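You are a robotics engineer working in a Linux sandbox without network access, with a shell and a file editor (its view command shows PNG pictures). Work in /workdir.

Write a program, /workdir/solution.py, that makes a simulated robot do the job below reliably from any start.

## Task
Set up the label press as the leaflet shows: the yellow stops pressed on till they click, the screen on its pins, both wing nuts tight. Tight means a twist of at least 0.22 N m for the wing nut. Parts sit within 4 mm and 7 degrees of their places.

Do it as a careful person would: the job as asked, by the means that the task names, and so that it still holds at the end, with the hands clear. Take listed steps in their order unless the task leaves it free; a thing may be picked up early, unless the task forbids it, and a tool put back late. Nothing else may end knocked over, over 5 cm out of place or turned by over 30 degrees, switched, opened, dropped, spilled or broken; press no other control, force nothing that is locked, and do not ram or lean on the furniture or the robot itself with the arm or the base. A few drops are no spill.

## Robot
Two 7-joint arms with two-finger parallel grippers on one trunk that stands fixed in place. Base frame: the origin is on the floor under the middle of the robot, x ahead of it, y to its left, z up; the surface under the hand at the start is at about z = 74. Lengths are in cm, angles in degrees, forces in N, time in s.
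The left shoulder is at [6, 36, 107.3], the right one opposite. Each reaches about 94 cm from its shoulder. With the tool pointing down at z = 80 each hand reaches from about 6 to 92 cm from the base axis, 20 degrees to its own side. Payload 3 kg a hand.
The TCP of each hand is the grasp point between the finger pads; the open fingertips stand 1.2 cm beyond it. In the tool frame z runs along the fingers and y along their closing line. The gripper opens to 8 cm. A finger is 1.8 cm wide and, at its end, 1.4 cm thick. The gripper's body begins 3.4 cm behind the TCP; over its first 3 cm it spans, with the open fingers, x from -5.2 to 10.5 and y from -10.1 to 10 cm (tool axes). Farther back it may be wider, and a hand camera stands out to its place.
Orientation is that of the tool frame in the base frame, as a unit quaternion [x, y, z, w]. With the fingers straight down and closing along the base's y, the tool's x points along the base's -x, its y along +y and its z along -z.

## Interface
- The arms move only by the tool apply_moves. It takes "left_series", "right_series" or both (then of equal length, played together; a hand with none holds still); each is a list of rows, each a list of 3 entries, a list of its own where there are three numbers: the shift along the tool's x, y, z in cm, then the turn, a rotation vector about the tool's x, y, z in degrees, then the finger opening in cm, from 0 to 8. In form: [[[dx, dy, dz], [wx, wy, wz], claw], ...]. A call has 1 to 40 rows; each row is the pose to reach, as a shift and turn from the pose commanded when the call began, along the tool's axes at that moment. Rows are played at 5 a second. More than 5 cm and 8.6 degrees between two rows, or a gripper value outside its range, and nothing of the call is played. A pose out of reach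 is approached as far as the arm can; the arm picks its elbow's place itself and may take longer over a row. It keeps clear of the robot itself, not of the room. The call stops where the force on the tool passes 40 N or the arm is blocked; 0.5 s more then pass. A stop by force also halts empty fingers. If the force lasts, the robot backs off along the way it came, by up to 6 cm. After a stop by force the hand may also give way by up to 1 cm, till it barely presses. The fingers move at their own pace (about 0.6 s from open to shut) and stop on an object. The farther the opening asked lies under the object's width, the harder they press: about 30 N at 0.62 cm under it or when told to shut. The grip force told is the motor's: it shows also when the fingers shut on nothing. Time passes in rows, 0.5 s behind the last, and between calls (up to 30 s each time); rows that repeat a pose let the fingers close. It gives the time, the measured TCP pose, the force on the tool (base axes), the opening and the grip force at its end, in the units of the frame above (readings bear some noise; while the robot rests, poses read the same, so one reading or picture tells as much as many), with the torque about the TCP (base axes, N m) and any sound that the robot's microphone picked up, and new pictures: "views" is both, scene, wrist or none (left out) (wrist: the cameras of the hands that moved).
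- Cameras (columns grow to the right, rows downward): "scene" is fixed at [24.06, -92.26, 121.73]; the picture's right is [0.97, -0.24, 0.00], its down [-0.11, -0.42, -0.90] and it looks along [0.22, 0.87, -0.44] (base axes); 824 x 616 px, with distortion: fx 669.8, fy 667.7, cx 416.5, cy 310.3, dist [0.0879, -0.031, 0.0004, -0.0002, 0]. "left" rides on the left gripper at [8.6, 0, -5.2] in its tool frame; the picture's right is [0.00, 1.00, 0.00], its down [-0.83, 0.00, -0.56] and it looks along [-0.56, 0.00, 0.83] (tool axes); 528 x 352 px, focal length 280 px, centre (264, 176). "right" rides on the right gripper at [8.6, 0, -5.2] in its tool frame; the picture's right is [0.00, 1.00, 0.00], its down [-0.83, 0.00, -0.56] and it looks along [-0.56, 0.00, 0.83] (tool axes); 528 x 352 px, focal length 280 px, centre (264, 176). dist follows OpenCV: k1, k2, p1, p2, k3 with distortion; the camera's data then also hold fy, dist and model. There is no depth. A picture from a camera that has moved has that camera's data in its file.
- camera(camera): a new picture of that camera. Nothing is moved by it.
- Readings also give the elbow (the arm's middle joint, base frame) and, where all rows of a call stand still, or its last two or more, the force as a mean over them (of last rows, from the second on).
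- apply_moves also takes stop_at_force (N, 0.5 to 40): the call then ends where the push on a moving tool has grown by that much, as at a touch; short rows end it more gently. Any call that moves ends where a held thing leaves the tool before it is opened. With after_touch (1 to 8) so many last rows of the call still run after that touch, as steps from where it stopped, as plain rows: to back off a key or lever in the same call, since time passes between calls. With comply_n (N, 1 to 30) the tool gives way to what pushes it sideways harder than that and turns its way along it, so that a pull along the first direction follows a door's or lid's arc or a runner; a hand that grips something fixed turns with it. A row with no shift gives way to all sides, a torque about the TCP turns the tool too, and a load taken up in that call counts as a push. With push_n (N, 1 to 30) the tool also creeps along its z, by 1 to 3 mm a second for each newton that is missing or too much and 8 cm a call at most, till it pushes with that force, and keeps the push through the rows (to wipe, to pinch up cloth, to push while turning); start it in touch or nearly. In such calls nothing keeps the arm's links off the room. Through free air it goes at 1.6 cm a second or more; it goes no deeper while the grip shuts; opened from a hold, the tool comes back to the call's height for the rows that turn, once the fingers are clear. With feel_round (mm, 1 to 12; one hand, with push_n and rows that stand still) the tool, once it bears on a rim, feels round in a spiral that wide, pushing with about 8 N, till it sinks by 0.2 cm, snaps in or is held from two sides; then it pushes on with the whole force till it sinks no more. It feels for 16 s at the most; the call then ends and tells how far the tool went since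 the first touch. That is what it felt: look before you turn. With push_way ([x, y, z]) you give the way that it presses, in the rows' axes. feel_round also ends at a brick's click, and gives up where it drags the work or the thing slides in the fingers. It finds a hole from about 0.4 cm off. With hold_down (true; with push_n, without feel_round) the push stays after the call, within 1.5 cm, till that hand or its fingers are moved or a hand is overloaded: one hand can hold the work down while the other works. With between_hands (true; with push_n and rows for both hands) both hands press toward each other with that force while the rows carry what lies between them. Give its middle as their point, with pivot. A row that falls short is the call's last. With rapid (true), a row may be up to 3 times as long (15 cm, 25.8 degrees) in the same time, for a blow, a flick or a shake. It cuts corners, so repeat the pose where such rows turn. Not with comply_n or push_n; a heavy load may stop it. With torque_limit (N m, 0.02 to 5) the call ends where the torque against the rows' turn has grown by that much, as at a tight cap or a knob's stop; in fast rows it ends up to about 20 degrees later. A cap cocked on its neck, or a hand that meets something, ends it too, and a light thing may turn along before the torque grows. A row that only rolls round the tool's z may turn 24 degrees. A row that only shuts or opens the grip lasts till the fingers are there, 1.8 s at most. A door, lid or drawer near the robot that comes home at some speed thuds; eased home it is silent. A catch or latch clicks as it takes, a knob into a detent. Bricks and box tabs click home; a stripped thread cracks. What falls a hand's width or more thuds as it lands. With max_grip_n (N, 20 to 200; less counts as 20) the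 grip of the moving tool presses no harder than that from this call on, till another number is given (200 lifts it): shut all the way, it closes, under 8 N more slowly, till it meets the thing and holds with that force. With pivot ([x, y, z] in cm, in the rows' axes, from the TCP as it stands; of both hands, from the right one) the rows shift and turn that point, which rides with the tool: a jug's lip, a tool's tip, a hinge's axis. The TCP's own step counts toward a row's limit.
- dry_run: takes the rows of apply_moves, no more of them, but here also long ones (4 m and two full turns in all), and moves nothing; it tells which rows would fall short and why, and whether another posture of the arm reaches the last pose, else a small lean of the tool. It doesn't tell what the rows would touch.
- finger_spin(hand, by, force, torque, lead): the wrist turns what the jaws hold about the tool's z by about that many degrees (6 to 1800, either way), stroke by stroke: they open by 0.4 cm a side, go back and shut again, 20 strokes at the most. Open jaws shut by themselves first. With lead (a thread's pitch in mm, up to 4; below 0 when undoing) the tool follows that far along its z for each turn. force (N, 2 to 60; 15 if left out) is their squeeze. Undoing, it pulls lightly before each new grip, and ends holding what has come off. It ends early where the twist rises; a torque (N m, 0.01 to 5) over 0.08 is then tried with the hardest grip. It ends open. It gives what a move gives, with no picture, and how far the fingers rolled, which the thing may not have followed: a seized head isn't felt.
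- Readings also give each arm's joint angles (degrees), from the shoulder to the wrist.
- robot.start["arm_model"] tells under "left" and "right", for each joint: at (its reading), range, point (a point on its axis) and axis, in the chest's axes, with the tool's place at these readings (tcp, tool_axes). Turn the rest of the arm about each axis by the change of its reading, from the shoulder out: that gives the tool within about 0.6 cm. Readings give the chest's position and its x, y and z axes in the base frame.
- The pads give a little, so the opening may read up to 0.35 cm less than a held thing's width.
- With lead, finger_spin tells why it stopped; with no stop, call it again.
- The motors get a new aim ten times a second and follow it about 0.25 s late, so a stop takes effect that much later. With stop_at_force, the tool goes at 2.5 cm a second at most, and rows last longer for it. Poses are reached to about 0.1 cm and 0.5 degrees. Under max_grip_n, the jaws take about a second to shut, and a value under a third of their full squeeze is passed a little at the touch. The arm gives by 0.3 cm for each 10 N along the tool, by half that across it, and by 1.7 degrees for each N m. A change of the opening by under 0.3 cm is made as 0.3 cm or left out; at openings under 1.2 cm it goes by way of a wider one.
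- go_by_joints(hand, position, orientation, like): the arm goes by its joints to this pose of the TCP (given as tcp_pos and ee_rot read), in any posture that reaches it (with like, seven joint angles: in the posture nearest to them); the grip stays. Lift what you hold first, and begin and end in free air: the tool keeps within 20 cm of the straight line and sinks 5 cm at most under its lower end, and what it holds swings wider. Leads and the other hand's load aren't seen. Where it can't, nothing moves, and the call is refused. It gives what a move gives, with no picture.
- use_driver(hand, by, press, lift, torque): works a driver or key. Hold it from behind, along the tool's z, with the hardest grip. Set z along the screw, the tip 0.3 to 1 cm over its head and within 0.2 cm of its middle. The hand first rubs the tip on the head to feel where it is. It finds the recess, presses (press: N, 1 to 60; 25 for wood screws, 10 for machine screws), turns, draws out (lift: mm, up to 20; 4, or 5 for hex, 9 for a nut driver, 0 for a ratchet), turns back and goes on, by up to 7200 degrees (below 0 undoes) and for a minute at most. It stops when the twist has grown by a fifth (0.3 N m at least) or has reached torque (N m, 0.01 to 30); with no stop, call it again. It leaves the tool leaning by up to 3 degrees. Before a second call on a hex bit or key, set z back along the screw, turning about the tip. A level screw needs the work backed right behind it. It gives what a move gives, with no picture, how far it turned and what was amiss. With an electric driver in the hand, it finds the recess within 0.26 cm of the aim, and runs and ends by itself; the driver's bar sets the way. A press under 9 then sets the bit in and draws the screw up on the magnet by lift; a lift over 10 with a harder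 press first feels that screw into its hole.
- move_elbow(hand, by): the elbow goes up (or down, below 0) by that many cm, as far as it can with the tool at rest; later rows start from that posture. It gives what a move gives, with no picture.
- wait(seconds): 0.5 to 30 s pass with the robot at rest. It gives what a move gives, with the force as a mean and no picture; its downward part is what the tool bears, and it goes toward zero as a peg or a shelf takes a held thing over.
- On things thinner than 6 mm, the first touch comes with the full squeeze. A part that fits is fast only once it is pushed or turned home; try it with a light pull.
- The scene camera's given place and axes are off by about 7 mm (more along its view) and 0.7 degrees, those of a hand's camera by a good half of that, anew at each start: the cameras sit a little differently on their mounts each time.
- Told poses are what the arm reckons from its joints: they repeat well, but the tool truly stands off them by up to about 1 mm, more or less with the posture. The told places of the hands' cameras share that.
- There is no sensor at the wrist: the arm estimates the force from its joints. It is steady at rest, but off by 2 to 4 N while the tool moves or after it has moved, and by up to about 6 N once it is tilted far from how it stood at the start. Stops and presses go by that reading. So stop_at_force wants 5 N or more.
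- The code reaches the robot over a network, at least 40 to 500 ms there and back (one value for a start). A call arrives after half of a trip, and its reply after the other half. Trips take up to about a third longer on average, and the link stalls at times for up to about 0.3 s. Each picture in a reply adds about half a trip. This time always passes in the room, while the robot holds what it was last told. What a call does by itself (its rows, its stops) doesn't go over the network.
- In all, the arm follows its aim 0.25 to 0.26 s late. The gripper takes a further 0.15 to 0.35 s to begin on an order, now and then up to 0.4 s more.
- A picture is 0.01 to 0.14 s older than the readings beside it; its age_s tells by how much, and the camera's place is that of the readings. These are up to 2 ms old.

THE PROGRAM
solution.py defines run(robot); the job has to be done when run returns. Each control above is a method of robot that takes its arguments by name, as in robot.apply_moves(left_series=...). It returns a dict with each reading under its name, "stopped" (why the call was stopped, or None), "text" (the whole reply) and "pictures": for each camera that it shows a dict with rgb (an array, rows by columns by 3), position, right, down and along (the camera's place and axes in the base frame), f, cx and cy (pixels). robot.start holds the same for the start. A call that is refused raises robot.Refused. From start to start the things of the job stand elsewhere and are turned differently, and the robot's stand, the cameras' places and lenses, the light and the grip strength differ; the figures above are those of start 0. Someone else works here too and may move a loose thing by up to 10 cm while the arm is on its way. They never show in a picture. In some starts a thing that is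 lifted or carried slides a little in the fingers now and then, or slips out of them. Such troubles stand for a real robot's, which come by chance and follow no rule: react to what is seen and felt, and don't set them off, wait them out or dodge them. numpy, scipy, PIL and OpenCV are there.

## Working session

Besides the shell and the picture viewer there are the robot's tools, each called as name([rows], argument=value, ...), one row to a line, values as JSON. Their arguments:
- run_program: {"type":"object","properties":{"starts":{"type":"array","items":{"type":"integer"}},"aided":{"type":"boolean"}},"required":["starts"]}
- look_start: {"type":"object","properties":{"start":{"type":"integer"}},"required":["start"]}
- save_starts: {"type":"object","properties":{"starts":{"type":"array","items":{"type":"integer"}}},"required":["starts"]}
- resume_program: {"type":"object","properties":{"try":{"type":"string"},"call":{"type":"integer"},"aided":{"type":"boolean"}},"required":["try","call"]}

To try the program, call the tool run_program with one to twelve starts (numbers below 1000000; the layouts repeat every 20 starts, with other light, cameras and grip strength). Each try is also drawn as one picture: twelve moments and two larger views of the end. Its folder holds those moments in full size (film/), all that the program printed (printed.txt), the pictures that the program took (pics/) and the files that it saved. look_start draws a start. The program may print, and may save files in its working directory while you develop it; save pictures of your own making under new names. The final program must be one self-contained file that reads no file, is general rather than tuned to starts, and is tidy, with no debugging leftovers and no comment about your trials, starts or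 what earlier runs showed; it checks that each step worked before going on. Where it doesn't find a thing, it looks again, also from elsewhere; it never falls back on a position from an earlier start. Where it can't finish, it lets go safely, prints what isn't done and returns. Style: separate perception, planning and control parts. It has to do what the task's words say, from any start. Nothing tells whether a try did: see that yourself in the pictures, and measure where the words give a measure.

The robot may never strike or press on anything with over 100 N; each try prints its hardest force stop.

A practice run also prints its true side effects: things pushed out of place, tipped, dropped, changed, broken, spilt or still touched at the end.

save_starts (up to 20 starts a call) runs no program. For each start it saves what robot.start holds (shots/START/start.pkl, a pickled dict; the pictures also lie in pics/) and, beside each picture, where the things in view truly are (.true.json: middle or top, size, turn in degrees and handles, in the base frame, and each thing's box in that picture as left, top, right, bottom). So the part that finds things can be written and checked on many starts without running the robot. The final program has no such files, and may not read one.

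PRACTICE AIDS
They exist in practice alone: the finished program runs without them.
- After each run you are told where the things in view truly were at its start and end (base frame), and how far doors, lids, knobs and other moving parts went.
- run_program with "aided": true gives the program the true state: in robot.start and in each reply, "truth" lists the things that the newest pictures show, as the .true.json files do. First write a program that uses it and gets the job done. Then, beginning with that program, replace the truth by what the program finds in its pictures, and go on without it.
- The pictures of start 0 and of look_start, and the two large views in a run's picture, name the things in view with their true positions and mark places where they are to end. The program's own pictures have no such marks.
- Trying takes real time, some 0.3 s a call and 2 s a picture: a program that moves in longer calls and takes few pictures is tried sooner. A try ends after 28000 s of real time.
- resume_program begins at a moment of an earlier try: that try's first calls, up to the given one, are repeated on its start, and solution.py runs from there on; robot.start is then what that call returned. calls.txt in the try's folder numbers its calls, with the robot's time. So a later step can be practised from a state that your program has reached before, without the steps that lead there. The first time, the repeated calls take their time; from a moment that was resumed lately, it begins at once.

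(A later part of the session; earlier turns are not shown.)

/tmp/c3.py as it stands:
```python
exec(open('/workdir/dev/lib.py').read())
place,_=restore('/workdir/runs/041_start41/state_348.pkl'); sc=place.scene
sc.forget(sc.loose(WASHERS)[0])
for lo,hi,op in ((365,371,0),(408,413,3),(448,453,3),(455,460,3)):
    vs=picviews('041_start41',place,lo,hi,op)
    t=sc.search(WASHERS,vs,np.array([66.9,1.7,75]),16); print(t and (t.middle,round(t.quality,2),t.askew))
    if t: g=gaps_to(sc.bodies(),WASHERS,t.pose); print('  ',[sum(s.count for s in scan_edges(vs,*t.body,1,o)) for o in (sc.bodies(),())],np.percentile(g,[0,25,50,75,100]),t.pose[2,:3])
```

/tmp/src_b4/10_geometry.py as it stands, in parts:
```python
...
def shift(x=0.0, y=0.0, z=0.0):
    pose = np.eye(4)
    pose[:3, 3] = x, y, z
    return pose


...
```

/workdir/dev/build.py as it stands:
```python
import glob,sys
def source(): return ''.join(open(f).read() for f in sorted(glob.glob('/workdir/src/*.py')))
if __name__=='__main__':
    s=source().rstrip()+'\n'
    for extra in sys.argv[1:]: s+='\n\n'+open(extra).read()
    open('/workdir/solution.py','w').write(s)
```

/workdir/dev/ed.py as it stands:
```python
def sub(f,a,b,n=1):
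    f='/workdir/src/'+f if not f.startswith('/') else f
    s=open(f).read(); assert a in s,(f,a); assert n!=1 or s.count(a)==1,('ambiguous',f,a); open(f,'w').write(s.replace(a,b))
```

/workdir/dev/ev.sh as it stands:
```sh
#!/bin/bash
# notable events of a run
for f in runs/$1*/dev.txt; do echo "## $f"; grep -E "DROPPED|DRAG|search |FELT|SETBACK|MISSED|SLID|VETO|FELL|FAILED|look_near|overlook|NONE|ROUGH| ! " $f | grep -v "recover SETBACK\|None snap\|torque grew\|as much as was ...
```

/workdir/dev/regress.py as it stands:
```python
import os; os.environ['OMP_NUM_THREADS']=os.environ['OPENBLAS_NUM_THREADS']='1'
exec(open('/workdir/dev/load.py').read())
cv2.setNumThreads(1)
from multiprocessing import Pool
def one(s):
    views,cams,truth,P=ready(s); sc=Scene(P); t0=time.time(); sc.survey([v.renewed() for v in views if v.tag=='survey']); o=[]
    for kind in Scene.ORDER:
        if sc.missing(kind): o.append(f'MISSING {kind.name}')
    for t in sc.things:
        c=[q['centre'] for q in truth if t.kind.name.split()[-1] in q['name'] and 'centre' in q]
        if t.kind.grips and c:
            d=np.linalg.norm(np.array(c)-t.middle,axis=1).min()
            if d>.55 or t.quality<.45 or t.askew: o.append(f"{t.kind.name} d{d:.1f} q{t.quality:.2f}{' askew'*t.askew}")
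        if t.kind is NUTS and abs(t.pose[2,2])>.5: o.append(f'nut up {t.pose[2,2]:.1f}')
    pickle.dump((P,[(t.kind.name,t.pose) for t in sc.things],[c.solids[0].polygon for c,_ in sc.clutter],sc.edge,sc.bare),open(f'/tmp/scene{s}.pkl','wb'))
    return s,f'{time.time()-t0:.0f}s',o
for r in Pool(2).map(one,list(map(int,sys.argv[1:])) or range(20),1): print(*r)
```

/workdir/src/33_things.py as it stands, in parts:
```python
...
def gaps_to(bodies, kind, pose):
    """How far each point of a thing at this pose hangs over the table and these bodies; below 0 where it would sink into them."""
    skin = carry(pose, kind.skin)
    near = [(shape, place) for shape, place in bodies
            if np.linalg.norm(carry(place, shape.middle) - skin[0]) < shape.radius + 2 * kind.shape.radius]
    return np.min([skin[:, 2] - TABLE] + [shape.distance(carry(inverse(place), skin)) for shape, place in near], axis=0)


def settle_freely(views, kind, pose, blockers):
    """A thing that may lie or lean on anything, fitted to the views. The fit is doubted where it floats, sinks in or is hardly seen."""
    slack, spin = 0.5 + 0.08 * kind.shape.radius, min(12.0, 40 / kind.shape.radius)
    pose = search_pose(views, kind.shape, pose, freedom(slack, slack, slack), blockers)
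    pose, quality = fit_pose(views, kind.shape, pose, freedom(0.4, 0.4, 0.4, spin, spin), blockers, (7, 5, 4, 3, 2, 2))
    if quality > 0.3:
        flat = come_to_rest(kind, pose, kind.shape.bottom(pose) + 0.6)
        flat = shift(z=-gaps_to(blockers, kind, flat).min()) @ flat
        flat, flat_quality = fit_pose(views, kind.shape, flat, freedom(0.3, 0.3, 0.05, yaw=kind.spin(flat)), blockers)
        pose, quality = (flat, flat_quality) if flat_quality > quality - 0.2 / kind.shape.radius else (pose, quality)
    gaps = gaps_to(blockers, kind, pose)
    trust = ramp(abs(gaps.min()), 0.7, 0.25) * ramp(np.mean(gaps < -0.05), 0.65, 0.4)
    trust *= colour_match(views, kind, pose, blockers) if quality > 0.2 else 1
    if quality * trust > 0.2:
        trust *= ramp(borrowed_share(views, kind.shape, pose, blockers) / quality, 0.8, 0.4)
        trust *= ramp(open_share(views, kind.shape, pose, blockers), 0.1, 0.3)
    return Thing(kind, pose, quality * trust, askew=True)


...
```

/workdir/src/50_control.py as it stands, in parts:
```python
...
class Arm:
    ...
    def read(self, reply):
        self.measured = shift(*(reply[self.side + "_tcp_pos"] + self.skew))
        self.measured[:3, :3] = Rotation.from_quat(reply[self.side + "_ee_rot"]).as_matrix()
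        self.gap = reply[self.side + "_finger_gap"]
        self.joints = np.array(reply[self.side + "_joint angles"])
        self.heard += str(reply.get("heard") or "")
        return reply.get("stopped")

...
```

```bash
cd /workdir && cat src/54_fitter.py src/58_run.py; cat dev/harness.py dev/x_run.py
```

```text
@dataclass
class Load:
    """A thing in a hand: how it was taken, its pose in the tool frame and a picture of it then."""
    thing: Thing
    hold: Hold
    pose: np.ndarray
    view: View


class Fitter:
    """Takes the parts one by one and fits them."""

    ROUNDS, SEARCHES, PATIENCE = 36, 7, 9
    HOVER = 6.0
    TOUCH = 8.0

    def __init__(self, place):
        self.place, self.scene = place, place.scene
        self.failed, self.load, self.slides = [], None, 0

    def install(self, seat):
        """Fits one part, with new tries after each setback."""
        trouble, self.failed, self.slides, overlooks = None, [], 0, self.place.overlooks
        for attempt in range(1, self.ROUNDS):
            if self.place.overlooks - overlooks >= self.SEARCHES:
                break
            try:
                if trouble:
                    self.recover(trouble)
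                    trouble = None
                if self.scene.occupant(seat):
                    return self.finish(self.scene.occupant(seat))
                if attempt % self.PATIENCE == 0:
                    self.scene.survey(self.place.overlook())
                self.advance(seat)
            except TROUBLES as setback:
                trouble = setback
        raise trouble or Setback(f"the {seat.kind.name} could not be brought to its place")

    def advance(self, seat):
        """Makes the next transfer on the way to filling a seat. A part that has fallen onto something is cleared first."""
        if not self.scene.loose(seat.kind):
            self.place.find_again(seat.kind)
        things = [thing for thing in self.scene.loose(seat.kind) if thing.askew] or self.scene.loose(seat.kind)
        transfer = next_transfer(self.scene, self.place.by_readiness(), things, self.scene.press @ seat.pose, self.failed)
        if transfer is None:
            self.failed = []
            self.scene.survey(self.place.overlook())
            raise Setback(f"no {seat.kind.name} was found where it can be taken")
        if transfer.dragged:
            self.failed.append(transfer.take)
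            self.drag(transfer)
        if transfer.thing.kind is STOPS and transfer.thing.certainty < 1 and not transfer.take.grip.rough:
            if self.place.inspect(transfer.thing):
                return
        with self.trying(transfer.take):
            self.take(transfer.thing, transfer.take)
        with self.trying(transfer.give):
            if transfer.final:
                self.mount(transfer.give, seat)
            else:
                self.set_down(transfer.give)
        transfer.thing.parked = transfer.parking

    def finish(self, part):
        """A stop has clicked by now. A nut is yet to be tightened, and any other part to be seen in its place."""
        if part.kind is NUTS:
            part.pose = Wrench(self.place.working, part.pose).tighten()
        elif part.kind is not STOPS and not self.place.confirm(part):
            raise Lost(part)

    @contextmanager
    def trying(self, hold):
        """A hold that ends in a setback is remembered, so that others are tried first."""
        self.failed.append(hold)
        yield
        self.failed.pop()

    def recover(self, trouble):
        """Frees the hand, and finds what went astray."""
        lost = trouble if isinstance(trouble, Lost) else None
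        if self.load:
            try:
                self.put_away()
            except Lost as slipped:
                lost = slipped
        if lost:
            self.scene.forget(lost.thing)
            self.place.find_again(lost.thing.kind, lost.around)

    def put_away(self):
        """Sets what is in the hand on a free spot."""
        load, arm = self.load, self.load.hold.arm
        self.check_grip()
        planner = Planner(self.scene, [arm], load.thing, self.failed)
        hold = planner.put_down(arm, load.hold.grip, arm.pose @ inverse(load.hold.grip.pose)) or load.hold
        load.thing.certainty = 0.0
        with self.trying(hold):
            self.set_down(hold, 2.5)

    # ---- Taking and carrying ----

    def take(self, thing, hold):
        """Looks at the thing on the way down to it, grips it, and notes how it sits in the hand."""
        arm, kind, others = hold.arm, thing.kind, self.scene.bodies(thing)
        planned = hold.tool @ inverse(hold.grip.pose)
        thing.pose, arm.opening = planned, hold.opening
        self.place.go(arm, shift(z=self.HOVER) @ hold.tool)
        views = [arm.look()]
        self.place.recheck(thing, views)

        def aim():
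            return (thing.pose if hold.grip.rough else thing.level) @ hold.grip.pose

        if np.abs(aim() - hold.tool)[:3, :3].max() > 0.4:
            raise Setback(f"the {kind.name} lies turned another way")
        if arm.lower(shift(z=2.4) @ aim(), self.TOUCH, slow=0) > 0.4:
            raise Lost(thing)
        views.append(arm.look())
        spin = kind.spin(thing.pose)
        thing.pose = fit_pose(views, kind.shape, thing.pose, freedom(0.3, 0.3, 0.15, yaw=spin), others)[0]
        clarity = fit_pose(views[1:], kind.shape, thing.pose, freedom(0.05, 0.05), others, (2,))[1]
        if clarity < 0.2 and not is_hidden(views[1:], thing, others):
            raise Lost(thing)
        feel = 0.45 * (kind is WASHERS or len(thing.rolls) > 1)
        if arm.lower(shift(z=-feel) @ aim(), self.TOUCH, slow=0.6 + feel) > feel + 0.3:
            arm.release(hold.opening)
            raise Lost(thing)
        if feel:
            arm.play([at_height(arm.pose, arm.measured[2, 3] + 0.04)])
        arm.set_opening(0)
        if not (arm.gap > 0.5 if hold.grip.rough else -0.6 < arm.gap - hold.grip.width < 0.3):
            arm.release(hold.opening)
            raise Lost(thing)
        view = arm.look()
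        miss = carry(inverse(view.tool), aim()[:3, 3])
        pose = view.tool @ shift(miss[0], 0, miss[2]) @ inverse(aim()) @ thing.pose
        if spin and not hold.grip.rough:
            pose = fit_pose([view], kind.shape, pose, freedom(0.2, 0.2, yaw=spin / 2), others, (6, 4, 3, 2))[0]
        self.load = Load(thing, replace(hold, tool=view.tool), inverse(view.tool) @ pose, view)

    def drag(self, transfer):
        """Draws a thing toward the open, where it has to be found anew. One that lies on its side is set rolling by a quick stroke."""
        hold, arm, outside = transfer.take, transfer.take.arm, transfer.give.tool
        arm.opening = hold.opening
        self.place.go(arm, shift(z=self.HOVER) @ outside)
        if arm.lower(outside, self.TOUCH, slow=0) < 0.4:
            arm.play(path_between(arm.pose, hold.tool, step=0.3), stop_at_force=12)
            if hold.grip:
                arm.set_opening(0)
                arm.play(path_between(arm.pose, shift(z=0.1) @ outside, step=0.3), stop_at_force=20)
            elif abs(transfer.thing.pose[2, 2]) < 0.5:
                pressed = shift(z=-0.4) @ arm.pose
                arm.play([pressed] * 4 + path_between(pressed, shift(z=-0.4) @ outside, step=3.0))
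            else:
                arm.probe(path_between(arm.pose, shift(z=-0.8) @ arm.pose, step=0.15), self.TOUCH)
                arm.bear_down([arm.pose] * 4 + path_between(arm.pose, at_height(outside, arm.pose[2, 3]), step=0.3), self.TOUCH)
            arm.release(hold.opening)
        raise Lost(transfer.thing, transfer.thing.middle + 0.5 * (outside - hold.tool)[:3, 3])

    def check_grip(self):
        """Makes sure that the fingers still hold something."""
        load, arm = self.load, self.load.hold.arm
        if arm.gap < 0.25:
            self.load = None
            raise Lost(load.thing, np.r_[arm.pose[:2, 3], TABLE + 1])

    def carry_to(self, tool):
        """A load that catches on something as it is lifted is put back."""
        load, arm = self.load, self.load.hold.arm
        try:
            self.place.go(arm, tool, load)
        except Setback:
            arm.read(arm.robot.wait(seconds=1.0))
            self.check_grip()
            if np.abs(arm.pose - load.hold.tool)[:2, 3].max() < 1.0:
                self.failed.append(load.hold)
                arm.lower(load.hold.tool, self.TOUCH)
                self.load = None
                arm.release(load.hold.opening)
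                raise Lost(load.thing)
            raise

    def look_at_load(self):
        """A picture with the load in it. One that has slid is to be taken anew, unless that has not helped."""
        self.check_grip()
        load, shape = self.load, self.load.thing.kind.shape
        view = load.hold.arm.look()
        if self.slides < 2 and has_slid(load.view, view, shape, load.pose):
            self.slides += 1
            raise Setback(f"the {load.thing.kind.name} has slid in the fingers")
        view.load = [(shape, view.tool @ load.pose)]
        return view

    def set_down(self, hold, leeway=1.3):
        """Puts the load down. As it may have sunk or swung in the fingers, it may meet its support sooner than expected."""
        load, arm, kind = self.load, hold.arm, self.load.thing.kind
        support = kind.shape.bottom(hold.tool @ inverse(hold.grip.pose))
        tool = shift(z=support - kind.shape.bottom(hold.tool @ load.pose)) @ hold.tool
        self.carry_to(shift(z=self.HOVER) @ tool)
        short = arm.lower(shift(z=-0.15) @ tool, self.TOUCH, slow=0.9)
        self.check_grip()
        if short > leeway + 0.15 * kind.shape.radius:
            self.scene.rule_out(tool[:3, 3])
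            raise Setback(f"the spot for the {kind.name} is taken")
        load.thing.pose, load.thing.askew, self.load = come_to_rest(kind, arm.measured @ load.pose, support), False, None
        arm.release(hold.opening)

    # ---- Fitting ----

    def mount(self, hold, seat):
        """Looks at the press on the way down to the seat, and brings the load home."""
        load, arm, thing = self.load, hold.arm, self.load.thing
        target = inverse(self.scene.press) @ hold.tool @ inverse(hold.grip.pose)
        if seat.kind is NUTS:
            target = target @ turn(z=arm.kinematics.winding(hold.tool) + Wrench.REACH)
        tool = self.scene.press @ target @ inverse(load.pose)
        self.carry_to(shift(z=seat.guided + 5.0) @ tool)
        views = [self.look_at_load()]
        if arm.lower(shift(z=seat.guided + 1.2) @ tool, self.TOUCH, slow=0) > 0.4:
            raise Setback(f"the way to the {thing.kind.name}'s place is blocked")
        views.append(self.look_at_load())
        self.slides = 0
        press = fit_pose(views, PRESS, self.scene.press, freedom(0.3, 0.3, 0.2, yaw=0.3), self.scene.bodies(thing)[1:])[0]
        if not any(self.insert(press @ target, seat, feeling) for feeling in (seat.kind is not NUTS, True)):
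            raise Setback(f"the {thing.kind.name} does not go into its place")
        thing.pose, thing.seat, self.load = self.scene.press @ target, seat, None
        if seat.kind is not NUTS:
            arm.release(hold.opening)

    def insert(self, home, seat, feeling):
        """One try at bringing the load to this pose. True if it went; a stop is pushed till it clicks."""
        arm, back = self.load.hold.arm, inverse(self.load.pose)
        above = shift(z=seat.guided + 0.4) @ home @ back
        clear = at_height(arm.pose, above[2, 3])
        arm.play(path_between(arm.pose, clear, step=0.45) + path_between(clear, above))
        self.check_grip()
        arm.pose, arm.heard = arm.measured.copy(), ""
        if seat.kind is SQUEEGEES:
            home = self.dip_corner(home, seat.guided)
        else:
            home = self.enter(home @ back, seat.guided, feeling) @ home
        self.check_grip()
        if seat.kind is NUTS:
            return Wrench(arm, home).engage()
        tool = home @ back
        for force in (self.TOUCH, 18):
            if 0.25 < (arm.measured - tool)[2, 3] < seat.guided - 0.35:
                arm.lower(tool, force, seat.guided)
        self.check_grip()
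        short = (arm.measured - tool)[2, 3]
        if seat.kind is not STOPS:
            return short < 0.5
        for force in (28, 35):
            if short < 0.75 and "snap" not in arm.heard:
                arm.lower(shift(z=-1.3) @ arm.pose, force, slow=1.3, tries=1)
        return "snap" in arm.heard

    def enter(self, tool, depth, feeling=True):
        """Lowers the load onto its pin or into its slot. On a rim it feels for the way in. Gives how far aside that lay."""
        arm = self.load.hold.arm
        if arm.lower(tool, self.TOUCH, depth) < depth - 0.35 or not feeling:
            return np.eye(4)
        arm.bear_down([arm.pose] * 3, 12, feel_round=4)
        return shift(*(arm.measured - tool)[:2, 3])

    def dip_corner(self, home, depth):
        """Starts a blade in its slot: one corner first, along to the slot's end, then the other. Gives its home as it was felt."""
        arm, back = self.load.hold.arm, inverse(self.load.pose)

        def tool(end, along, tilt, height=-0.7):
            corner = shift(x=end * SQUEEGEE.corners[:, 0].max())
            return home @ shift(end * along, 0, depth + height) @ corner @ turn(y=end * tilt) @ inverse(corner) @ back

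        end = min((1, -1), key=lambda end: tool(end, 0, 7)[2, 2])
        arm.move(tool(end, -0.5, 7, 0.4))
        home = home @ shift(y=self.enter(tool(end, -0.5, 7), 0.8)[:3, 3] @ home[:3, 1])
        if (arm.measured - tool(end, -0.5, 7))[2, 3] < 0.45:
            arm.play(path_between(arm.pose, tool(end, 0.25, 7), step=0.15) + [tool(end, 0.25, tilt) for tilt in spread(6, 0, 0.75)]
                     + [tool(end, 0.05, 0, -1.0)], stop_at_force=25)
        return home


class Wrench:
    """Turns a wing nut down its stud."""

    REACH, LEAD = 100.0, 50.0
    TORQUE = 0.5

    def __init__(self, arm, nut):
        self.arm, self.axis = arm, nut[:3, 3]

    def engage(self):
        """Starts the held nut on its thread. True if a light pull then shows it to be fast."""
        arm = self.arm
        arm.play([shift(z=-0.12) @ arm.measured])
        jammed = arm.spin(self.axis, 2 * self.REACH, 8, torque_limit=self.TORQUE)
        arm.relax()
        start = arm.pose
        fast = arm.probe(path_between(start, shift(z=0.6) @ start, step=0.1), 8)
        if fast and not jammed:
            arm.play([start])
            return True
        arm.spin(self.axis, -self.REACH - arm.kinematics.winding(arm.pose), 8)
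        return False

    def stroke(self, angle, step):
        """True if the nut's twist stopped the stroke."""
        return "torque" in (self.arm.spin(self.arm.pose[:3, 3], angle, step, torque_limit=self.TORQUE) or "")

    def tighten(self):
        """The open fingers push the wings round, half a turn at a time, till the twist stops them twice in a row. Gives the nut's pose."""
        arm, play = self.arm, 67.0
        arm.set_opening(5.4)
        arm.move(tool_pose(self.axis + (0, 0, FINGERTIP + 0.6), tool_yaw(arm.pose)))
        for _ in range(18):
            wound = arm.kinematics.winding(arm.pose)
            back = play + 180 * (wound - play > 40)
            arm.spin(arm.pose[:3, 3], -back, 22)
            arm.set_opening(2.2)
            if self.stroke(self.REACH - wound + back, 12) and self.stroke(45, 3):
                arm.release(3.2)
                return flat_pose(*self.axis, tool_yaw(arm.pose) - self.LEAD)
            arm.set_opening(5.4)
            play = 20.0
        arm.release(5.4)
        raise Setback("the wing nut does not get tight")


def run(robot):
    place, fitter, left = Workplace(robot), None, list(SEATS)
    try:
        place.get_to_know()
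        fitter = Fitter(place)
        while left:
            fitter.install(left[0])
            left.pop(0)
        print("The press is set up.")
    except TROUBLES as setback:
        print(f"Stopped, as {setback}. Not done: {', '.join(seat.kind.name for seat in left)}.")
    for _ in range(3):
        with suppress(*TROUBLES):
            if fitter and fitter.load:
                fitter.put_away()
            return place.withdraw()
import pickle as _pk, io as _io, os as _os, time as _time
np.set_printoptions(precision=2,suppress=True,linewidth=170)
_NAMED={k:v for k,v in list(globals().items()) if isinstance(v,(Kind,Shape)) or isinstance(v,type) and v.__module__==Arm.__module__}
_NAMED.update({f'seat{i}':s for i,s in enumerate(SEATS)})
_IDS={id(v):k for k,v in _NAMED.items()}
class _Rob:
    def __init__(s,r): s._r=r; s.start=r.start; s.Refused=r.Refused; s.n=0; s.cap=1300; s.truth={}; s.last=r.start
    def __getattr__(s,k):
        f=getattr(s._r,k)
        def g(**kw):
            s.n+=1
            if s.n>s.cap: raise KeyboardInterrupt('call cap')
            d=f(**kw); s.last=d if 'left_tcp_pos' in d else s.last; t=d.get('truth')
            if t: s.truth=t if isinstance(t,list) else t.get('things',[])
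            if k=='move_elbow': log('elbow',np.array(d[kw['hand']+'_joint angles']).round())
            if d.get('stopped') and 'as much as was asked' not in d['stopped'] or d.get('heard'): log('  !',k,str(d.get('stopped'))[:130],d.get('heard',''))
            return d
        return g
_LOG=open('dev.txt','w')
def log(*a): print(f'[{ROB.n}]',*a,file=_LOG,flush=True)
def _flat(o,memo):
    if id(o) in _IDS: return ('N',_IDS[id(o)])
    if isinstance(o,_Rob): return ('R',)
    if isinstance(o,(list,tuple)): return ('L' if isinstance(o,list) else 'T',[_flat(x,memo) for x in o])
    if isinstance(o,dict): return ('D',[(_flat(k,memo),_flat(v,memo)) for k,v in o.items() if k not in('pictures','contrast','masks','rays','weight','finger_cover') ])
    if id(type(o)) in _IDS:
        if id(o) in memo: return ('M',id(o))
        memo[id(o)]=o; return ('O',id(o),_IDS[id(type(o))],_flat(o.__dict__,memo))
    return ('V',o)
def _build(f,memo):
    k=f[0]
    if k=='N': return _NAMED[f[1]]
    if k=='R': return ROB
    if k=='L': return [_build(x,memo) for x in f[1]]
    if k=='T': return tuple(_build(x,memo) for x in f[1])
    if k=='D': return {_build(a,memo):_build(b,memo) for a,b in f[1]}
    if k=='M': return memo[f[1]]
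    if k=='O': o=memo[f[1]]=object.__new__(_NAMED[f[2]]); o.__dict__.update(_build(f[3],memo)); return o
    return f[1]
def checkpoint(place,step):
    _pk.dump((step,ROB.n,_flat(place,{})),open(f'state_{ROB.n}.pkl','wb')); log('== checkpoint step',step)
def restore(path):
    step,ROB.n,f=_pk.load(open(path,'rb')); p=_build(f,{})
    for a in p.arms: a.kinematics.low[4:6],a.kinematics.high[4]=(-100,-4),100
    return p,step
def truth_of(th):
    c=[t for t in ROB.truth if th.kind.name.split()[-1] in t['name'] and 'centre' in t]
    return min(c,key=lambda t:np.linalg.norm(th.middle-t['centre'])) if c else None
def trace(cls,name,after):
    f=getattr(cls,name) if cls else globals()[name]
    def g(*a,**k):
        try: r=f(*a,**k)
        except Setback as e: log(name,'SETBACK',e); raise
        except Exception: import traceback; log('SETBACK CRASH',traceback.format_exc()); raise
        t=after(r,*a,**k)
        if t is not None: log(name,*t)
        return r
    setattr(cls,name,g) if cls else globals().__setitem__(name,g)
def _tool(T): y,l=split_turn(T); return f'{T[:3,3].round(1)} yaw {y:.0f} pitch {l[1]:.0f}'
trace(None,'next_transfer',lambda r,*a,**k:('NONE',) if r is None else (r.thing.kind.name,'DRAG'*r.dragged,'TOUCH' if r.take.grip is None else 'ROUGH'*r.take.grip.rough,r.take.arm.side,_tool(r.take.tool),f'c{r.take.cost:.0f} ->',_tool(r.give.tool),f'c{r.give.cost:.0f}','FINAL'*r.final))
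def _F(s): return np.array(ROB.last[s.side+'_ft_force'])
trace(Arm,'lower',lambda r,s,g,f,*a,**k:None if k.get('slow')==0 and abs(r)<.15 else (f,f'short {r:.2f}','miss',s.measured[:2,3]-g[:2,3],'F',_F(s)))
trace(Arm,'set_opening',lambda r,s,o,**k:None if o>0 else (round(float(o),2),'gap',s.gap,'grip',ROB.last.get(s.side+'_gripper_force')))
trace(Workplace,'recheck',lambda r,s,th,v:(th.kind.name,f'q {th.quality:.2f} cert {th.certainty:.1f}',th.middle,(truth_of(th) or {}).get('centre')))
trace(Fitter,'take',lambda r,s,th,h:('in hand off nominal',carry(s.load.pose,th.kind.shape.middle)-carry(inverse(h.grip.pose),th.kind.shape.middle)))
for _n in('mount','set_down','finish','put_away'): trace(Fitter,_n,lambda *a,**k:None)
trace(Fitter,'insert',lambda r,*a,**k:None if r else ('MISSED',))
trace(Workplace,'look_near',lambda r,s,k,a:(k.name,a,r,[t.middle for t in s.scene.loose(k)]))
trace(Workplace,'overlook',lambda r,s:())
trace(None,'has_slid',lambda r,*a:('SLID',) if r else None)
trace(Fitter,'enter',lambda r,*a:None if np.allclose(r,np.eye(4)) else ('FELT',r[:2,3]))
trace(Workplace,'confirm',lambda r,s,p:(r,'VETO'*(not r),[(round(x[4][1],2),(x[4][0]-x[3])[:2,3]) for x in _FITS]))
trace(Workplace,'adjust',lambda r,s,a:(a.side,pose_error(a.camera.correction)))
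trace(Wrench,'engage',lambda r,s:(r,'MISSED'*(not r)))
trace(Wrench,'stroke',lambda r,s,*a:(r,s.arm.joints.round()) if r else None)
trace(Wrench,'tighten',lambda r,s:())
trace(Arm,'cramped',lambda r,s:('UNWIND',s.side,_tool(s.pose),s.joints.round(),s.kinematics.postures([s.measured])[0][0].round()) if r else None)
def start(robot):
    global ROB
    ROB=_Rob(robot); return ROB
def _travel(f):
    def g(s,poses):
        try: return f(s,poses)
        except Setback:
            log(ROB.last['text'][:300].replace('\n',' ')); log(s.side,'FELL SHORT at',_tool(s.measured),'goal',_tool(poses[-1]),len(poses),'joints',s.joints.round(),s.kinematics.postures([s.measured])[0][0].round()); raise
    return g
Arm.travel=_travel(Arm.travel)
_FITS=[]
def _keep(r,views,shape,pose,ways,blockers=(),*a,**k):
    if _KEEP[0]: _FITS.append((ROB.n,_IDS[id(shape)],[(v.picture,v.opening,v.camera.correction,v.camera.bias,[(_IDS[id(s)],p) for s,p in v.load]) for v in views],pose,r,[(_IDS[id(s)],p) for s,p in blockers]))
_KEEP=[0]
trace(None,'fit_pose',_keep)
def keep_fits(cls,name):
    f=getattr(cls,name)
    def g(*a,**k):
        _KEEP[0]+=1
        try: return f(*a,**k)
        finally:
            _KEEP[0]-=1
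            if not _KEEP[0]:
                with open('fits.pkl','ab') as o:
                    for x in _FITS: _pk.dump(x,o)
                _FITS.clear()
    setattr(cls,name,g)
keep_fits(Workplace,'confirm'); keep_fits(Fitter,'take'); keep_fits(Fitter,'mount')
for _n in('advance','recover'): trace(Fitter,_n,lambda *a,**k:None)
_run=run
_install=Fitter.install
def _inst(s,seat):
    checkpoint(s.place,[x is seat for x in SEATS].index(True))
    try: _install(s,seat)
    except Setback as e: log('FAILED',e); raise
Fitter.install=_inst
def run(robot):
    robot=start(robot)
    if _os.path.exists('/workdir/dev/resume.txt'):
        place,first=restore(open('/workdir/dev/resume.txt').read().strip())
        f=Fitter(place)
        for seat in SEATS[first:]: f.install(seat)
        place.park(); print('done')
    else: _run(robot)
    log('END',f'cpu {_time.process_time():.0f}')
```

```bash
cd /workdir && python3 - <<'E'
exec(open('/workdir/dev/ed.py').read())
sub('33_things.py','''        flat = shift(z=-gaps_to(blockers, kind, flat).min()) @ flat
''','''        for _ in range(4):
            flat = shift(z=-gaps_to(blockers, kind, flat).min()) @ flat
''')
E
time python3 /tmp/c3.py
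```

```text
(array([66.81, -0.33, 80.48]), np.float64(0.67), True)
   [128, 168] [-0.03 -0.03  0.08  0.19  0.19] [0. 0. 1.]
(array([66.8 , -0.34, 80.53]), np.float64(0.83), True)
   [168, 168] [0.02 0.02 0.13 0.24 0.25] [0. 0. 1.]
(array([66.83, -0.3 , 80.5 ]), np.float64(0.62), True)
   [250, 250] [-0.01 -0.01  0.1   0.21  0.21] [0. 0. 1.]
(array([66.85, -8.04, 80.94]), np.float64(0.2), True)
   [163, 165] [-0.18  0.11  0.32  0.55  0.77] [0.15 0.54 0.82]
real	0m38.552s
user	0m45.960s
sys	0m0.094s
```

```bash
cd /workdir && rm -f dev/resume.txt && python3 dev/build.py dev/harness.py dev/x_run.py && python3 -c "import ast;ast.parse(open('solution.py').read())" && (python3 dev/regress.py > /tmp/regress.txt 2>&1; python3 dev/bench.py > /tmp/bench.txt 2>&1) >/dev/null 2>&1 &
sleep 3; cd /workdir; wc -l solution.py; ls dev/resume.txt
```

```text
2486 solution.py
ls: cannot access 'dev/resume.txt': No such file or directory
```

run_program(starts=[46,47,48,73,80])

```text
start 46: the program ran to its end; ended at 1312 s after 590 calls; force stops 0; side effects: none; picture: runs/043_start46/film.png
truly, at the start (base frame, cm): white platen middle [79.9, 53.8, 75.0], turned -79.0 degrees; rubber screen rest middle [63.7, -13.1, 75.1], turned 111.0 degrees; rubber screen rest middle [48.4, -34.0, 75.1], turned 174.0 degrees; printing screen middle [63.6, 36.0, 75.0], turned -13.0 degrees; clamp bar middle [72.2, -20.9, 75.5], turned -79.0 degrees; thick washer middle [72.8, -32.1, 75.3], turned -79.0 degrees; counterweight middle [43.0, 17.0, 74.6], turned 141.0 degrees; thick washer middle [73.8, -37.4, 75.3], turned -79.0 degrees; counterweight middle [49.1, 30.4, 74.6], turned -104.0 degrees; squeegee middle [58.6, -44.2, 77.0], turned 36.0 degrees;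 ink pot middle [44.7, 43.4, 76.8], turned 168.0 degrees; yellow lay stop middle [52.6, -18.6, 74.7], turned 14.0 degrees; yellow lay stop middle [47.2, -15.1, 74.7], turned 16.0 degrees; yellow lay stop middle [55.1, -13.6, 74.7], turned 45.0 degrees; wing nut middle [62.9, -19.6, 74.7], turned 97.0 degrees; wing nut middle [48.1, -38.0, 74.7], turned 1.0 degrees
truly, at the end (base frame, cm): rubber screen rest middle [49.0, 2.0, 76.6], turned 68.0 degrees; rubber screen rest middle [49.1, 12.0, 76.6], turned 101.0 degrees; printing screen middle [57.0, 7.0, 78.8], turned -90.0 degrees; clamp bar middle [67.0, 7.0, 80.1], turned 91.0 degrees; thick washer middle [67.0, 12.0, 80.5], turned 0.0 degrees; counterweight middle [73.5, 7.1, 79.2], turned -23.0 degrees; thick washer middle [67.0, 2.1, 80.5], turned -90.0 degrees; counterweight middle [73.6, 7.1, 80.4], turned -89.0 degrees; squeegee middle [56.1, -5.5, 78.9], turned -90.0 degrees; ink pot middle [55.8, 19.1, 78.3], turned 93.0 degrees; wing nut middle [67.0, 2.0, 81.7], turned 46.0 degrees; wing nut middle [67.0, 12.0, 81.7], turned 62.0 degrees; ribbed rest middle [72.9, -26.3, 74.6], turned -80.0 degrees; slotted block middle [57.5, -31.5, 75.5], turned -90.0 degrees; hinged press rail middle [68.6, 7.0, 78.5], turned to -0.0 degrees (shut 0.0, open 35.0); blue-lidded ink tub middle [98.5, -32.0, 79.2], turned -102.0 degrees
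truly, parts that move: hinged press rail turns from 0 (shut) to 35 (open) degrees: -0 at the start, -0 to -0 on the way, -0 at the end
The press is set up.

start 47: the program ran to its end; ended at 1594 s after 632 calls; force stops 0; side effects: none; picture: runs/043_start47/film.png
truly, at the start (base frame, cm): white platen middle [71.7, 46.3, 75.0], turned -40.0 degrees; rubber screen rest middle [46.8, -26.2, 75.1], turned -105.0 degrees; rubber screen rest middle [73.3, -20.2, 75.1], turned 46.0 degrees; printing screen middle [56.9, 29.6, 75.0], turned -74.0 degrees; clamp bar middle [62.5, -24.8, 75.5], turned -91.0 degrees; thick washer middle [60.9, -35.9, 75.3], turned -91.0 degrees; counterweight middle [41.9, 25.4, 74.6], turned 168.0 degrees; thick washer middle [60.8, -41.3, 75.3], turned -91.0 degrees; counterweight middle [46.1, 47.1, 74.6], turned -133.0 degrees; squeegee middle [59.9, -49.6, 77.0], turned -174.0 degrees; ink pot middle [34.7, 40.9, 76.8], turned -83.0 degrees; yellow lay stop middle [38.6, -42.0, 74.7], turned -90.0 degrees; yellow lay stop middle [39.7, -15.3, 74.7], turned 37.0 degrees; yellow lay stop middle [53.8, -45.5, 74.7], turned 84.0 degrees; wing nut middle [33.0, 10.1, 74.7], turned 80.0 degrees; wing nut middle [35.1, -26.2, 74.7], turned -8.0 degrees
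truly, at the end (base frame, cm): rubber screen rest middle [39.1, 7.0, 76.6], turned -106.0 degrees; rubber screen rest middle [39.1, -3.0, 76.6], turned 16.0 degrees; printing screen middle [47.0, 2.0, 78.8], turned -89.0 degrees; clamp bar middle [57.1, 1.9, 80.1], turned -90.0 degrees; thick washer middle [57.0, 7.1, 80.5], turned -180.0 degrees; counterweight middle [63.6, 2.1, 79.2], turned 168.0 degrees; thick washer middle [57.1, -2.9, 80.5], turned -180.0 degrees; counterweight middle [63.6, 2.0, 80.4], turned -134.0 degrees; squeegee middle [46.1, -10.5, 78.9], turned 90.0 degrees; ink pot middle [46.1, 14.2, 78.3], turned -158.0 degrees; wing nut middle [57.0, 7.0, 81.7], turned 56.0 degrees; wing nut middle [57.0, -3.0, 81.7], turned -174.0 degrees; ribbed rest middle [62.4, -30.3, 74.6], turned -91.0 degrees; hinged press rail middle [58.6, 2.0, 78.5], turned to -0.0 degrees (shut 0.0, open 35.0); slotted block middle [47.5, -36.5, 75.5], turned -90.0 degrees; label press leaflet middle [81.7, 11.8, 87.3], turned -95.0 degrees
truly, parts that move: hinged press rail turns from 0 (shut) to 35 (open) degrees: -0 at the start, -0 to -0 on the way, -0 at the end
The press is set up.

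start 48: the program ran to its end; ended at 1555 s after 599 calls; force stops 0; side effects: none; picture: runs/043_start48/film.png
truly, at the start (base frame, cm): white platen middle [79.1, 45.7, 75.0], turned 74.0 degrees; rubber screen rest middle [66.0, -49.7, 75.1], turned 14.0 degrees; rubber screen rest middle [72.0, -17.9, 75.1], turned 66.0 degrees; printing screen middle [54.3, 30.3, 75.0], turned 58.0 degrees; clamp bar middle [64.0, -23.1, 75.5], turned -95.0 degrees; thick washer middle [61.5, -34.1, 75.3], turned -95.0 degrees; counterweight middle [38.7, -3.8, 74.6], turned -30.0 degrees; thick washer middle [61.0, -39.5, 75.3], turned -95.0 degrees; counterweight middle [71.4, 27.7, 74.6], turned 131.0 degrees; squeegee middle [40.0, -40.2, 77.0], turned 137.0 degrees; ink pot middle [56.2, 54.7, 76.8], turned -138.0 degrees; yellow lay stop middle [44.4, -17.6, 74.7], turned -3.0 degrees; yellow lay stop middle [83.7, -26.0, 74.7], turned -70.0 degrees; yellow lay stop middle [40.9, -17.7, 74.7], turned -20.0 degrees; wing nut middle [39.1, 5.3, 74.7], turned 59.0 degrees; wing nut middle [40.7, -12.7, 74.7], turned 100.0 degrees
truly, at the end (base frame, cm): rubber screen rest middle [44.0, 6.9, 76.6], turned 14.0 degrees; rubber screen rest middle [44.0, -3.0, 76.6], turned 69.0 degrees; printing screen middle [52.0, 2.0, 78.8], turned -90.0 degrees; clamp bar middle [62.0, 2.0, 80.1], turned -90.0 degrees; thick washer middle [62.0, 7.0, 80.5], turned -90.0 degrees; counterweight middle [68.6, 2.1, 80.4], turned 150.0 degrees; thick washer middle [62.1, -3.0, 80.5], turned -89.0 degrees; counterweight middle [68.6, 2.1, 79.2], turned 133.0 degrees; squeegee middle [50.9, -10.5, 78.9], turned 90.0 degrees; ink pot middle [50.9, 14.0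, 78.3], turned 147.0 degrees; wing nut middle [62.0, -3.0, 81.7], turned 1.0 degrees; wing nut middle [62.0, 7.0, 81.7], turned -173.0 degrees; hinged press rail middle [63.6, 2.0, 78.5], turned to -0.0 degrees (shut 0.0, open 35.0); ribbed rest middle [63.6, -28.4, 74.6], turned -95.0 degrees; slotted block middle [52.5, -36.5, 75.5], turned -90.0 degrees; label press leaflet middle [90.0, 9.2, 87.3], turned -87.0 degrees
truly, parts that move: hinged press rail turns from 0 (shut) to 35 (open) degrees: -0 at the start, -0 to -0 on the way, -0 at the end
The press is set up.

start 73: the program ran to its end; ended at 1496 s after 621 calls; force stops 0; side effects: none; picture: runs/043_start73/film.png
truly, at the start (base frame, cm): white platen middle [66.3, 36.1, 75.0], turned 91.0 degrees; rubber screen rest middle [71.8, -8.9, 75.1], turned 178.0 degrees; rubber screen rest middle [51.7, -43.9, 75.1], turned 24.0 degrees; printing screen middle [65.4, 17.0, 75.0], turned -96.0 degrees; clamp bar middle [65.4, -36.5, 75.5], turned -89.0 degrees; thick washer middle [64.0, -47.7, 75.3], turned -89.0 degrees; counterweight middle [38.8, 1.3, 74.6], turned -66.0 degrees; thick washer middle [64.1, -53.1, 75.3], turned -89.0 degrees; counterweight middle [49.8, 8.2, 74.6], turned -142.0 degrees; squeegee middle [42.3, -50.8, 74.9], turned -36.0 degrees; ink pot middle [45.5, 21.4, 76.8], turned -107.0 degrees; yellow lay stop middle [37.1, -46.9, 74.7], turned -135.0 degrees; yellow lay stop middle [48.9, -60.3, 74.7], turned -157.0 degrees; yellow lay stop middle [39.3, -23.2, 74.7], turned 180.0 degrees; wing nut middle [39.2, -9.5, 74.7], turned -47.0 degrees; wing nut middle [54.6, -37.8, 74.7], turned -63.0 degrees
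truly, at the end (base frame, cm): white platen middle [52.0, -13.0, 76.5], turned 90.0 degrees; rubber screen rest middle [44.1, -18.0, 76.6], turned 163.0 degrees; rubber screen rest middle [44.0, -8.0, 76.6], turned 25.0 degrees; printing screen middle [52.0, -12.9, 78.8], turned -90.0 degrees; clamp bar middle [62.1, -13.0, 80.1], turned 90.0 degrees; thick washer middle [62.0, -17.9, 80.5], turned -89.0 degrees; counterweight middle [68.6, -12.9, 79.2], turned -66.0 degrees; thick washer middle [62.0, -7.9, 80.5], turned 0.0 degrees; counterweight middle [68.5, -12.9, 80.4], turned 173.0 degrees; squeegee middle [51.1, -25.4, 78.9], turned 90.0 degrees; ink pot middle [50.8, -0.9, 78.3], turned 178.0 degrees; wing nut middle [62.0, -18.0, 81.7], turned 4.0 degrees; wing nut middle [62.0, -8.0, 81.7], turned 2.0 degrees; slotted block middle [52.5, -51.5, 75.5], turned -90.0 degrees; hinged press rail middle [63.6, -13.0, 78.5], turned to -0.0 degrees (shut 0.0, open 35.0); ribbed rest middle [65.4, -42.2, 74.6], turned -89.0 degrees
truly, parts that move: hinged press rail turns from 0 (shut) to 35 (open) degrees: -0 at the start, -0 to -0 on the way, -0 at the end
The press is set up.

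start 80: the program ran to its end; ended at 1757 s after 712 calls; force stops 0; side effects: none; picture: runs/043_start80/film.png
truly, at the start (base frame, cm): white platen middle [53.4, 44.8, 75.0], turned 48.0 degrees; rubber screen rest middle [28.2, -19.6, 75.1], turned 96.0 degrees; rubber screen rest middle [30.8, -24.5, 75.1], turned -11.0 degrees; printing screen middle [49.6, 24.0, 75.0], turned -89.0 degrees; clamp bar middle [60.7, -26.2, 75.5], turned -91.0 degrees; thick washer middle [59.0, -37.4, 75.3], turned -91.0 degrees; counterweight middle [35.6, 23.4, 74.6], turned -146.0 degrees; thick washer middle [58.9, -42.8, 75.3], turned -91.0 degrees; counterweight middle [27.4, 22.7, 74.6], turned -141.0 degrees; squeegee middle [43.8, -30.6, 77.0], turned 18.0 degrees; ink pot middle [59.9, 12.1, 76.8], turned -179.0 degrees; yellow lay stop middle [58.6, -4.4, 74.7], turned -72.0 degrees; yellow lay stop middle [29.7, -13.3, 74.7], turned -126.0 degrees; yellow lay stop middle [29.8, -6.6, 74.7], turned 64.0 degrees; wing nut middle [29.1, 4.0, 74.7], turned -63.0 degrees; wing nut middle [31.8, -45.5, 74.7], turned -65.0 degrees
truly, at the end (base frame, cm): white platen middle [42.0, -3.0, 76.5], turned 90.0 degrees; rubber screen rest middle [34.0, 2.0, 76.6], turned 110.0 degrees; rubber screen rest middle [34.0, -8.0, 76.6], turned -10.0 degrees; printing screen middle [42.0, -3.0, 78.8], turned -90.0 degrees; clamp bar middle [52.0, -3.0, 80.1], turned -89.0 degrees; thick washer middle [52.0, -7.9, 80.5], turned -89.0 degrees; counterweight middle [58.7, -2.9, 80.4], turned -145.0 degrees; thick washer middle [51.9, 2.0, 80.5], turned -180.0 degrees; counterweight middle [58.5, -2.9, 79.2], turned -141.0 degrees; squeegee middle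 [40.9, -15.5, 78.9], turned 90.0 degrees; ink pot middle [41.0, 8.9, 78.3], turned -104.0 degrees; yellow lay stop middle [36.7, -3.0, 76.6], turned -146.0 degrees; yellow lay stop middle [39.0, 0.7, 76.6], turned -30.0 degrees; wing nut middle [52.0, -8.0, 81.7], turned -179.0 degrees; wing nut middle [52.0, 2.0, 81.7], turned -160.0 degrees; hinged press rail middle [53.6, -3.0, 78.5], turned to -0.0 degrees (shut 0.0, open 35.0)
truly, parts that move: hinged press rail turns from 0 (shut) to 35 (open) degrees: -0 at the start, -0 to -0 on the way, -0 at the end
The press is set up.
```

```bash
cd /workdir; cat /tmp/regress.txt | tail -8 | cut -c1-200; tail -12 /tmp/bench.txt | cut -c1-200; dev/ev.sh 043 170 20
```

```text
12 7s []
13 7s []
14 6s []
15 11s ['squeegee d0.4 q0.60 askew']
16 7s []
17 7s []
18 9s []
19 7s []
25 1159 g nut 2 was q0.34 d25.4 now q0.47 d25.6 outside FALSE
25 1163 g nut 3 was q0.73 d23.5 now q0.26 d26.1 outside -
27 117  stop 4 was q0.25 d17.3 now q0.20 d17.3 outside -
27 119  stop 5 was q0.25 d17.4 now q0.20 d17.4 outside -
27 893 g nut 2 was q0.34 d0.5 now q0.71 d1.1  FALSE
27 895 g nut 3 was q0.23 d0.9 now q0.51 d1.2  FALSE
27 897 g nut 4 was q0.55 d10.5 now q0.48 d1.2  FALSE
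27 913 g nut 3 was q0.40 d0.6 now q0.48 d0.5  OK
good 101 was 69 false 4 of 108 time 10.326666558230365
## runs/043_start46/dev.txt
[29] overlook
[86]   ! apply_moves stopped in row 3 (right hand): it sank and bears again, or is held from two sides; the commanded pose is now the measured one 
[86] enter FELT [-0.05 -0.02]
[208]   ! apply_moves stopped in row 3 (right hand): it sank and bears again, or is held from two sides; the commanded pose is now the measured one 
[208] enter FELT [-0.03 -0.01]
[561] has_slid SLID
[561] mount SETBACK the squeegee has slid in the fingers
## runs/043_start47/dev.txt
[29] overlook
[594] insert MISSED
[602] insert MISSED
[602] mount SETBACK the squeegee does not go into its place
## runs/043_start48/dev.txt
[29] overlook
[303] next_transfer wing nut  ROUGH left [ 40.8 -12.9  75.3] yaw 30 pitch 0 c2 -> [ 56.1 -20.2  75.3] yaw 30 pitch 0 c9 
[405] next_transfer wing nut  ROUGH right [39.1  5.  75.3] yaw 180 pitch 0 c4 -> [ 74.  -13.8  75.3] yaw -0 pitch 0 c3 
[420] recheck SETBACK the wing nut is not where it was
[420] take SETBACK the wing nut is not where it was
[424] look_near wing nut [ 74.05 -14.15  74.75] True [array([ 74.32, -13.64,  74.75])]
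## runs/043_start73/dev.txt
[29] overlook
[402]   ! apply_moves stopped in row 1 (right hand): the held thing left the tool; the commanded pose is now the measured one 
[410] next_transfer wing nut  ROUGH left [39.3 -9.7 75.3] yaw 180 pitch 0 c4 -> [66.2 29.3 75.3] yaw -30 pitch 0 c2 
[428] recheck SETBACK the wing nut is not where it was
[428] take SETBACK the wing nut is not where it was
[436] look_near wing nut [65.91 29.05 74.75] True [array([65.89, 29.85, 74.69])]
## runs/043_start80/dev.txt
[29] overlook
[170] next_transfer yellow stop DRAG TOUCH right [57.4 -1.6 80.3] yaw 16 pitch 0 c45 -> [62.  -3.5 80.3] yaw 16 pitch 0 c45 
[182] look_near yellow stop [60.99 -5.32 74.68] True [array([58.62, -4.37, 74.68])]
[182] next_transfer yellow stop DRAG TOUCH left [57.3 -1.6 80.3] yaw 16 pitch 0 c45 -> [61.9 -3.5 80.3] yaw 16 pitch 0 c45 
[186] left FELL SHORT at [61.8 -3.4 86.4] yaw 16 pitch 0 goal [61.9 -3.5 86.3] yaw 16 pitch -0 36 joints [ 41.  76.   6.  26. -27. 113.  57.] [ 43.  75.  -3.  29. -19. 11
[186] next_transfer yellow stop DRAG TOUCH right [57.3 -1.6 80.3] yaw 16 pitch 0 c45 -> [61.9 -3.5 80.3] yaw 16 pitch 0 c45 
[200] look_near yellow stop [60.93 -5.33 74.68] True [array([60.95, -5.39, 74.68])]
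[200] next_transfer yellow stop DRAG TOUCH right [60.1 -3.2 80.3] yaw 16 pitch 0 c41 -> [62.   1.4 80.3] yaw 16 pitch 0 c41 
[211] look_near yellow stop [61.9  -3.08 74.68] True [array([61.4 , -4.18, 74.68])]
[211] next_transfer yellow stop DRAG ROUGH right [61.  -4.1 75.5] yaw -15 pitch 14 c20 -> [62.1 -4.6 75.5] yaw -15 pitch 14 c20 
[223] look_near yellow stop [61.96 -4.41 74.68] True [array([62.66, -4.86, 74.68])]
[279] overlook
[532]   ! apply_moves stopped in row 1 (right hand): the held thing left the tool; the commanded pose is now the measured one 
[534] next_transfer wing nut  ROUGH right [29.2  3.9 75.3] yaw 180 pitch 0 c9 -> [ 50.1 -24.8  75.3] yaw -0 pitch 0 c8 
```

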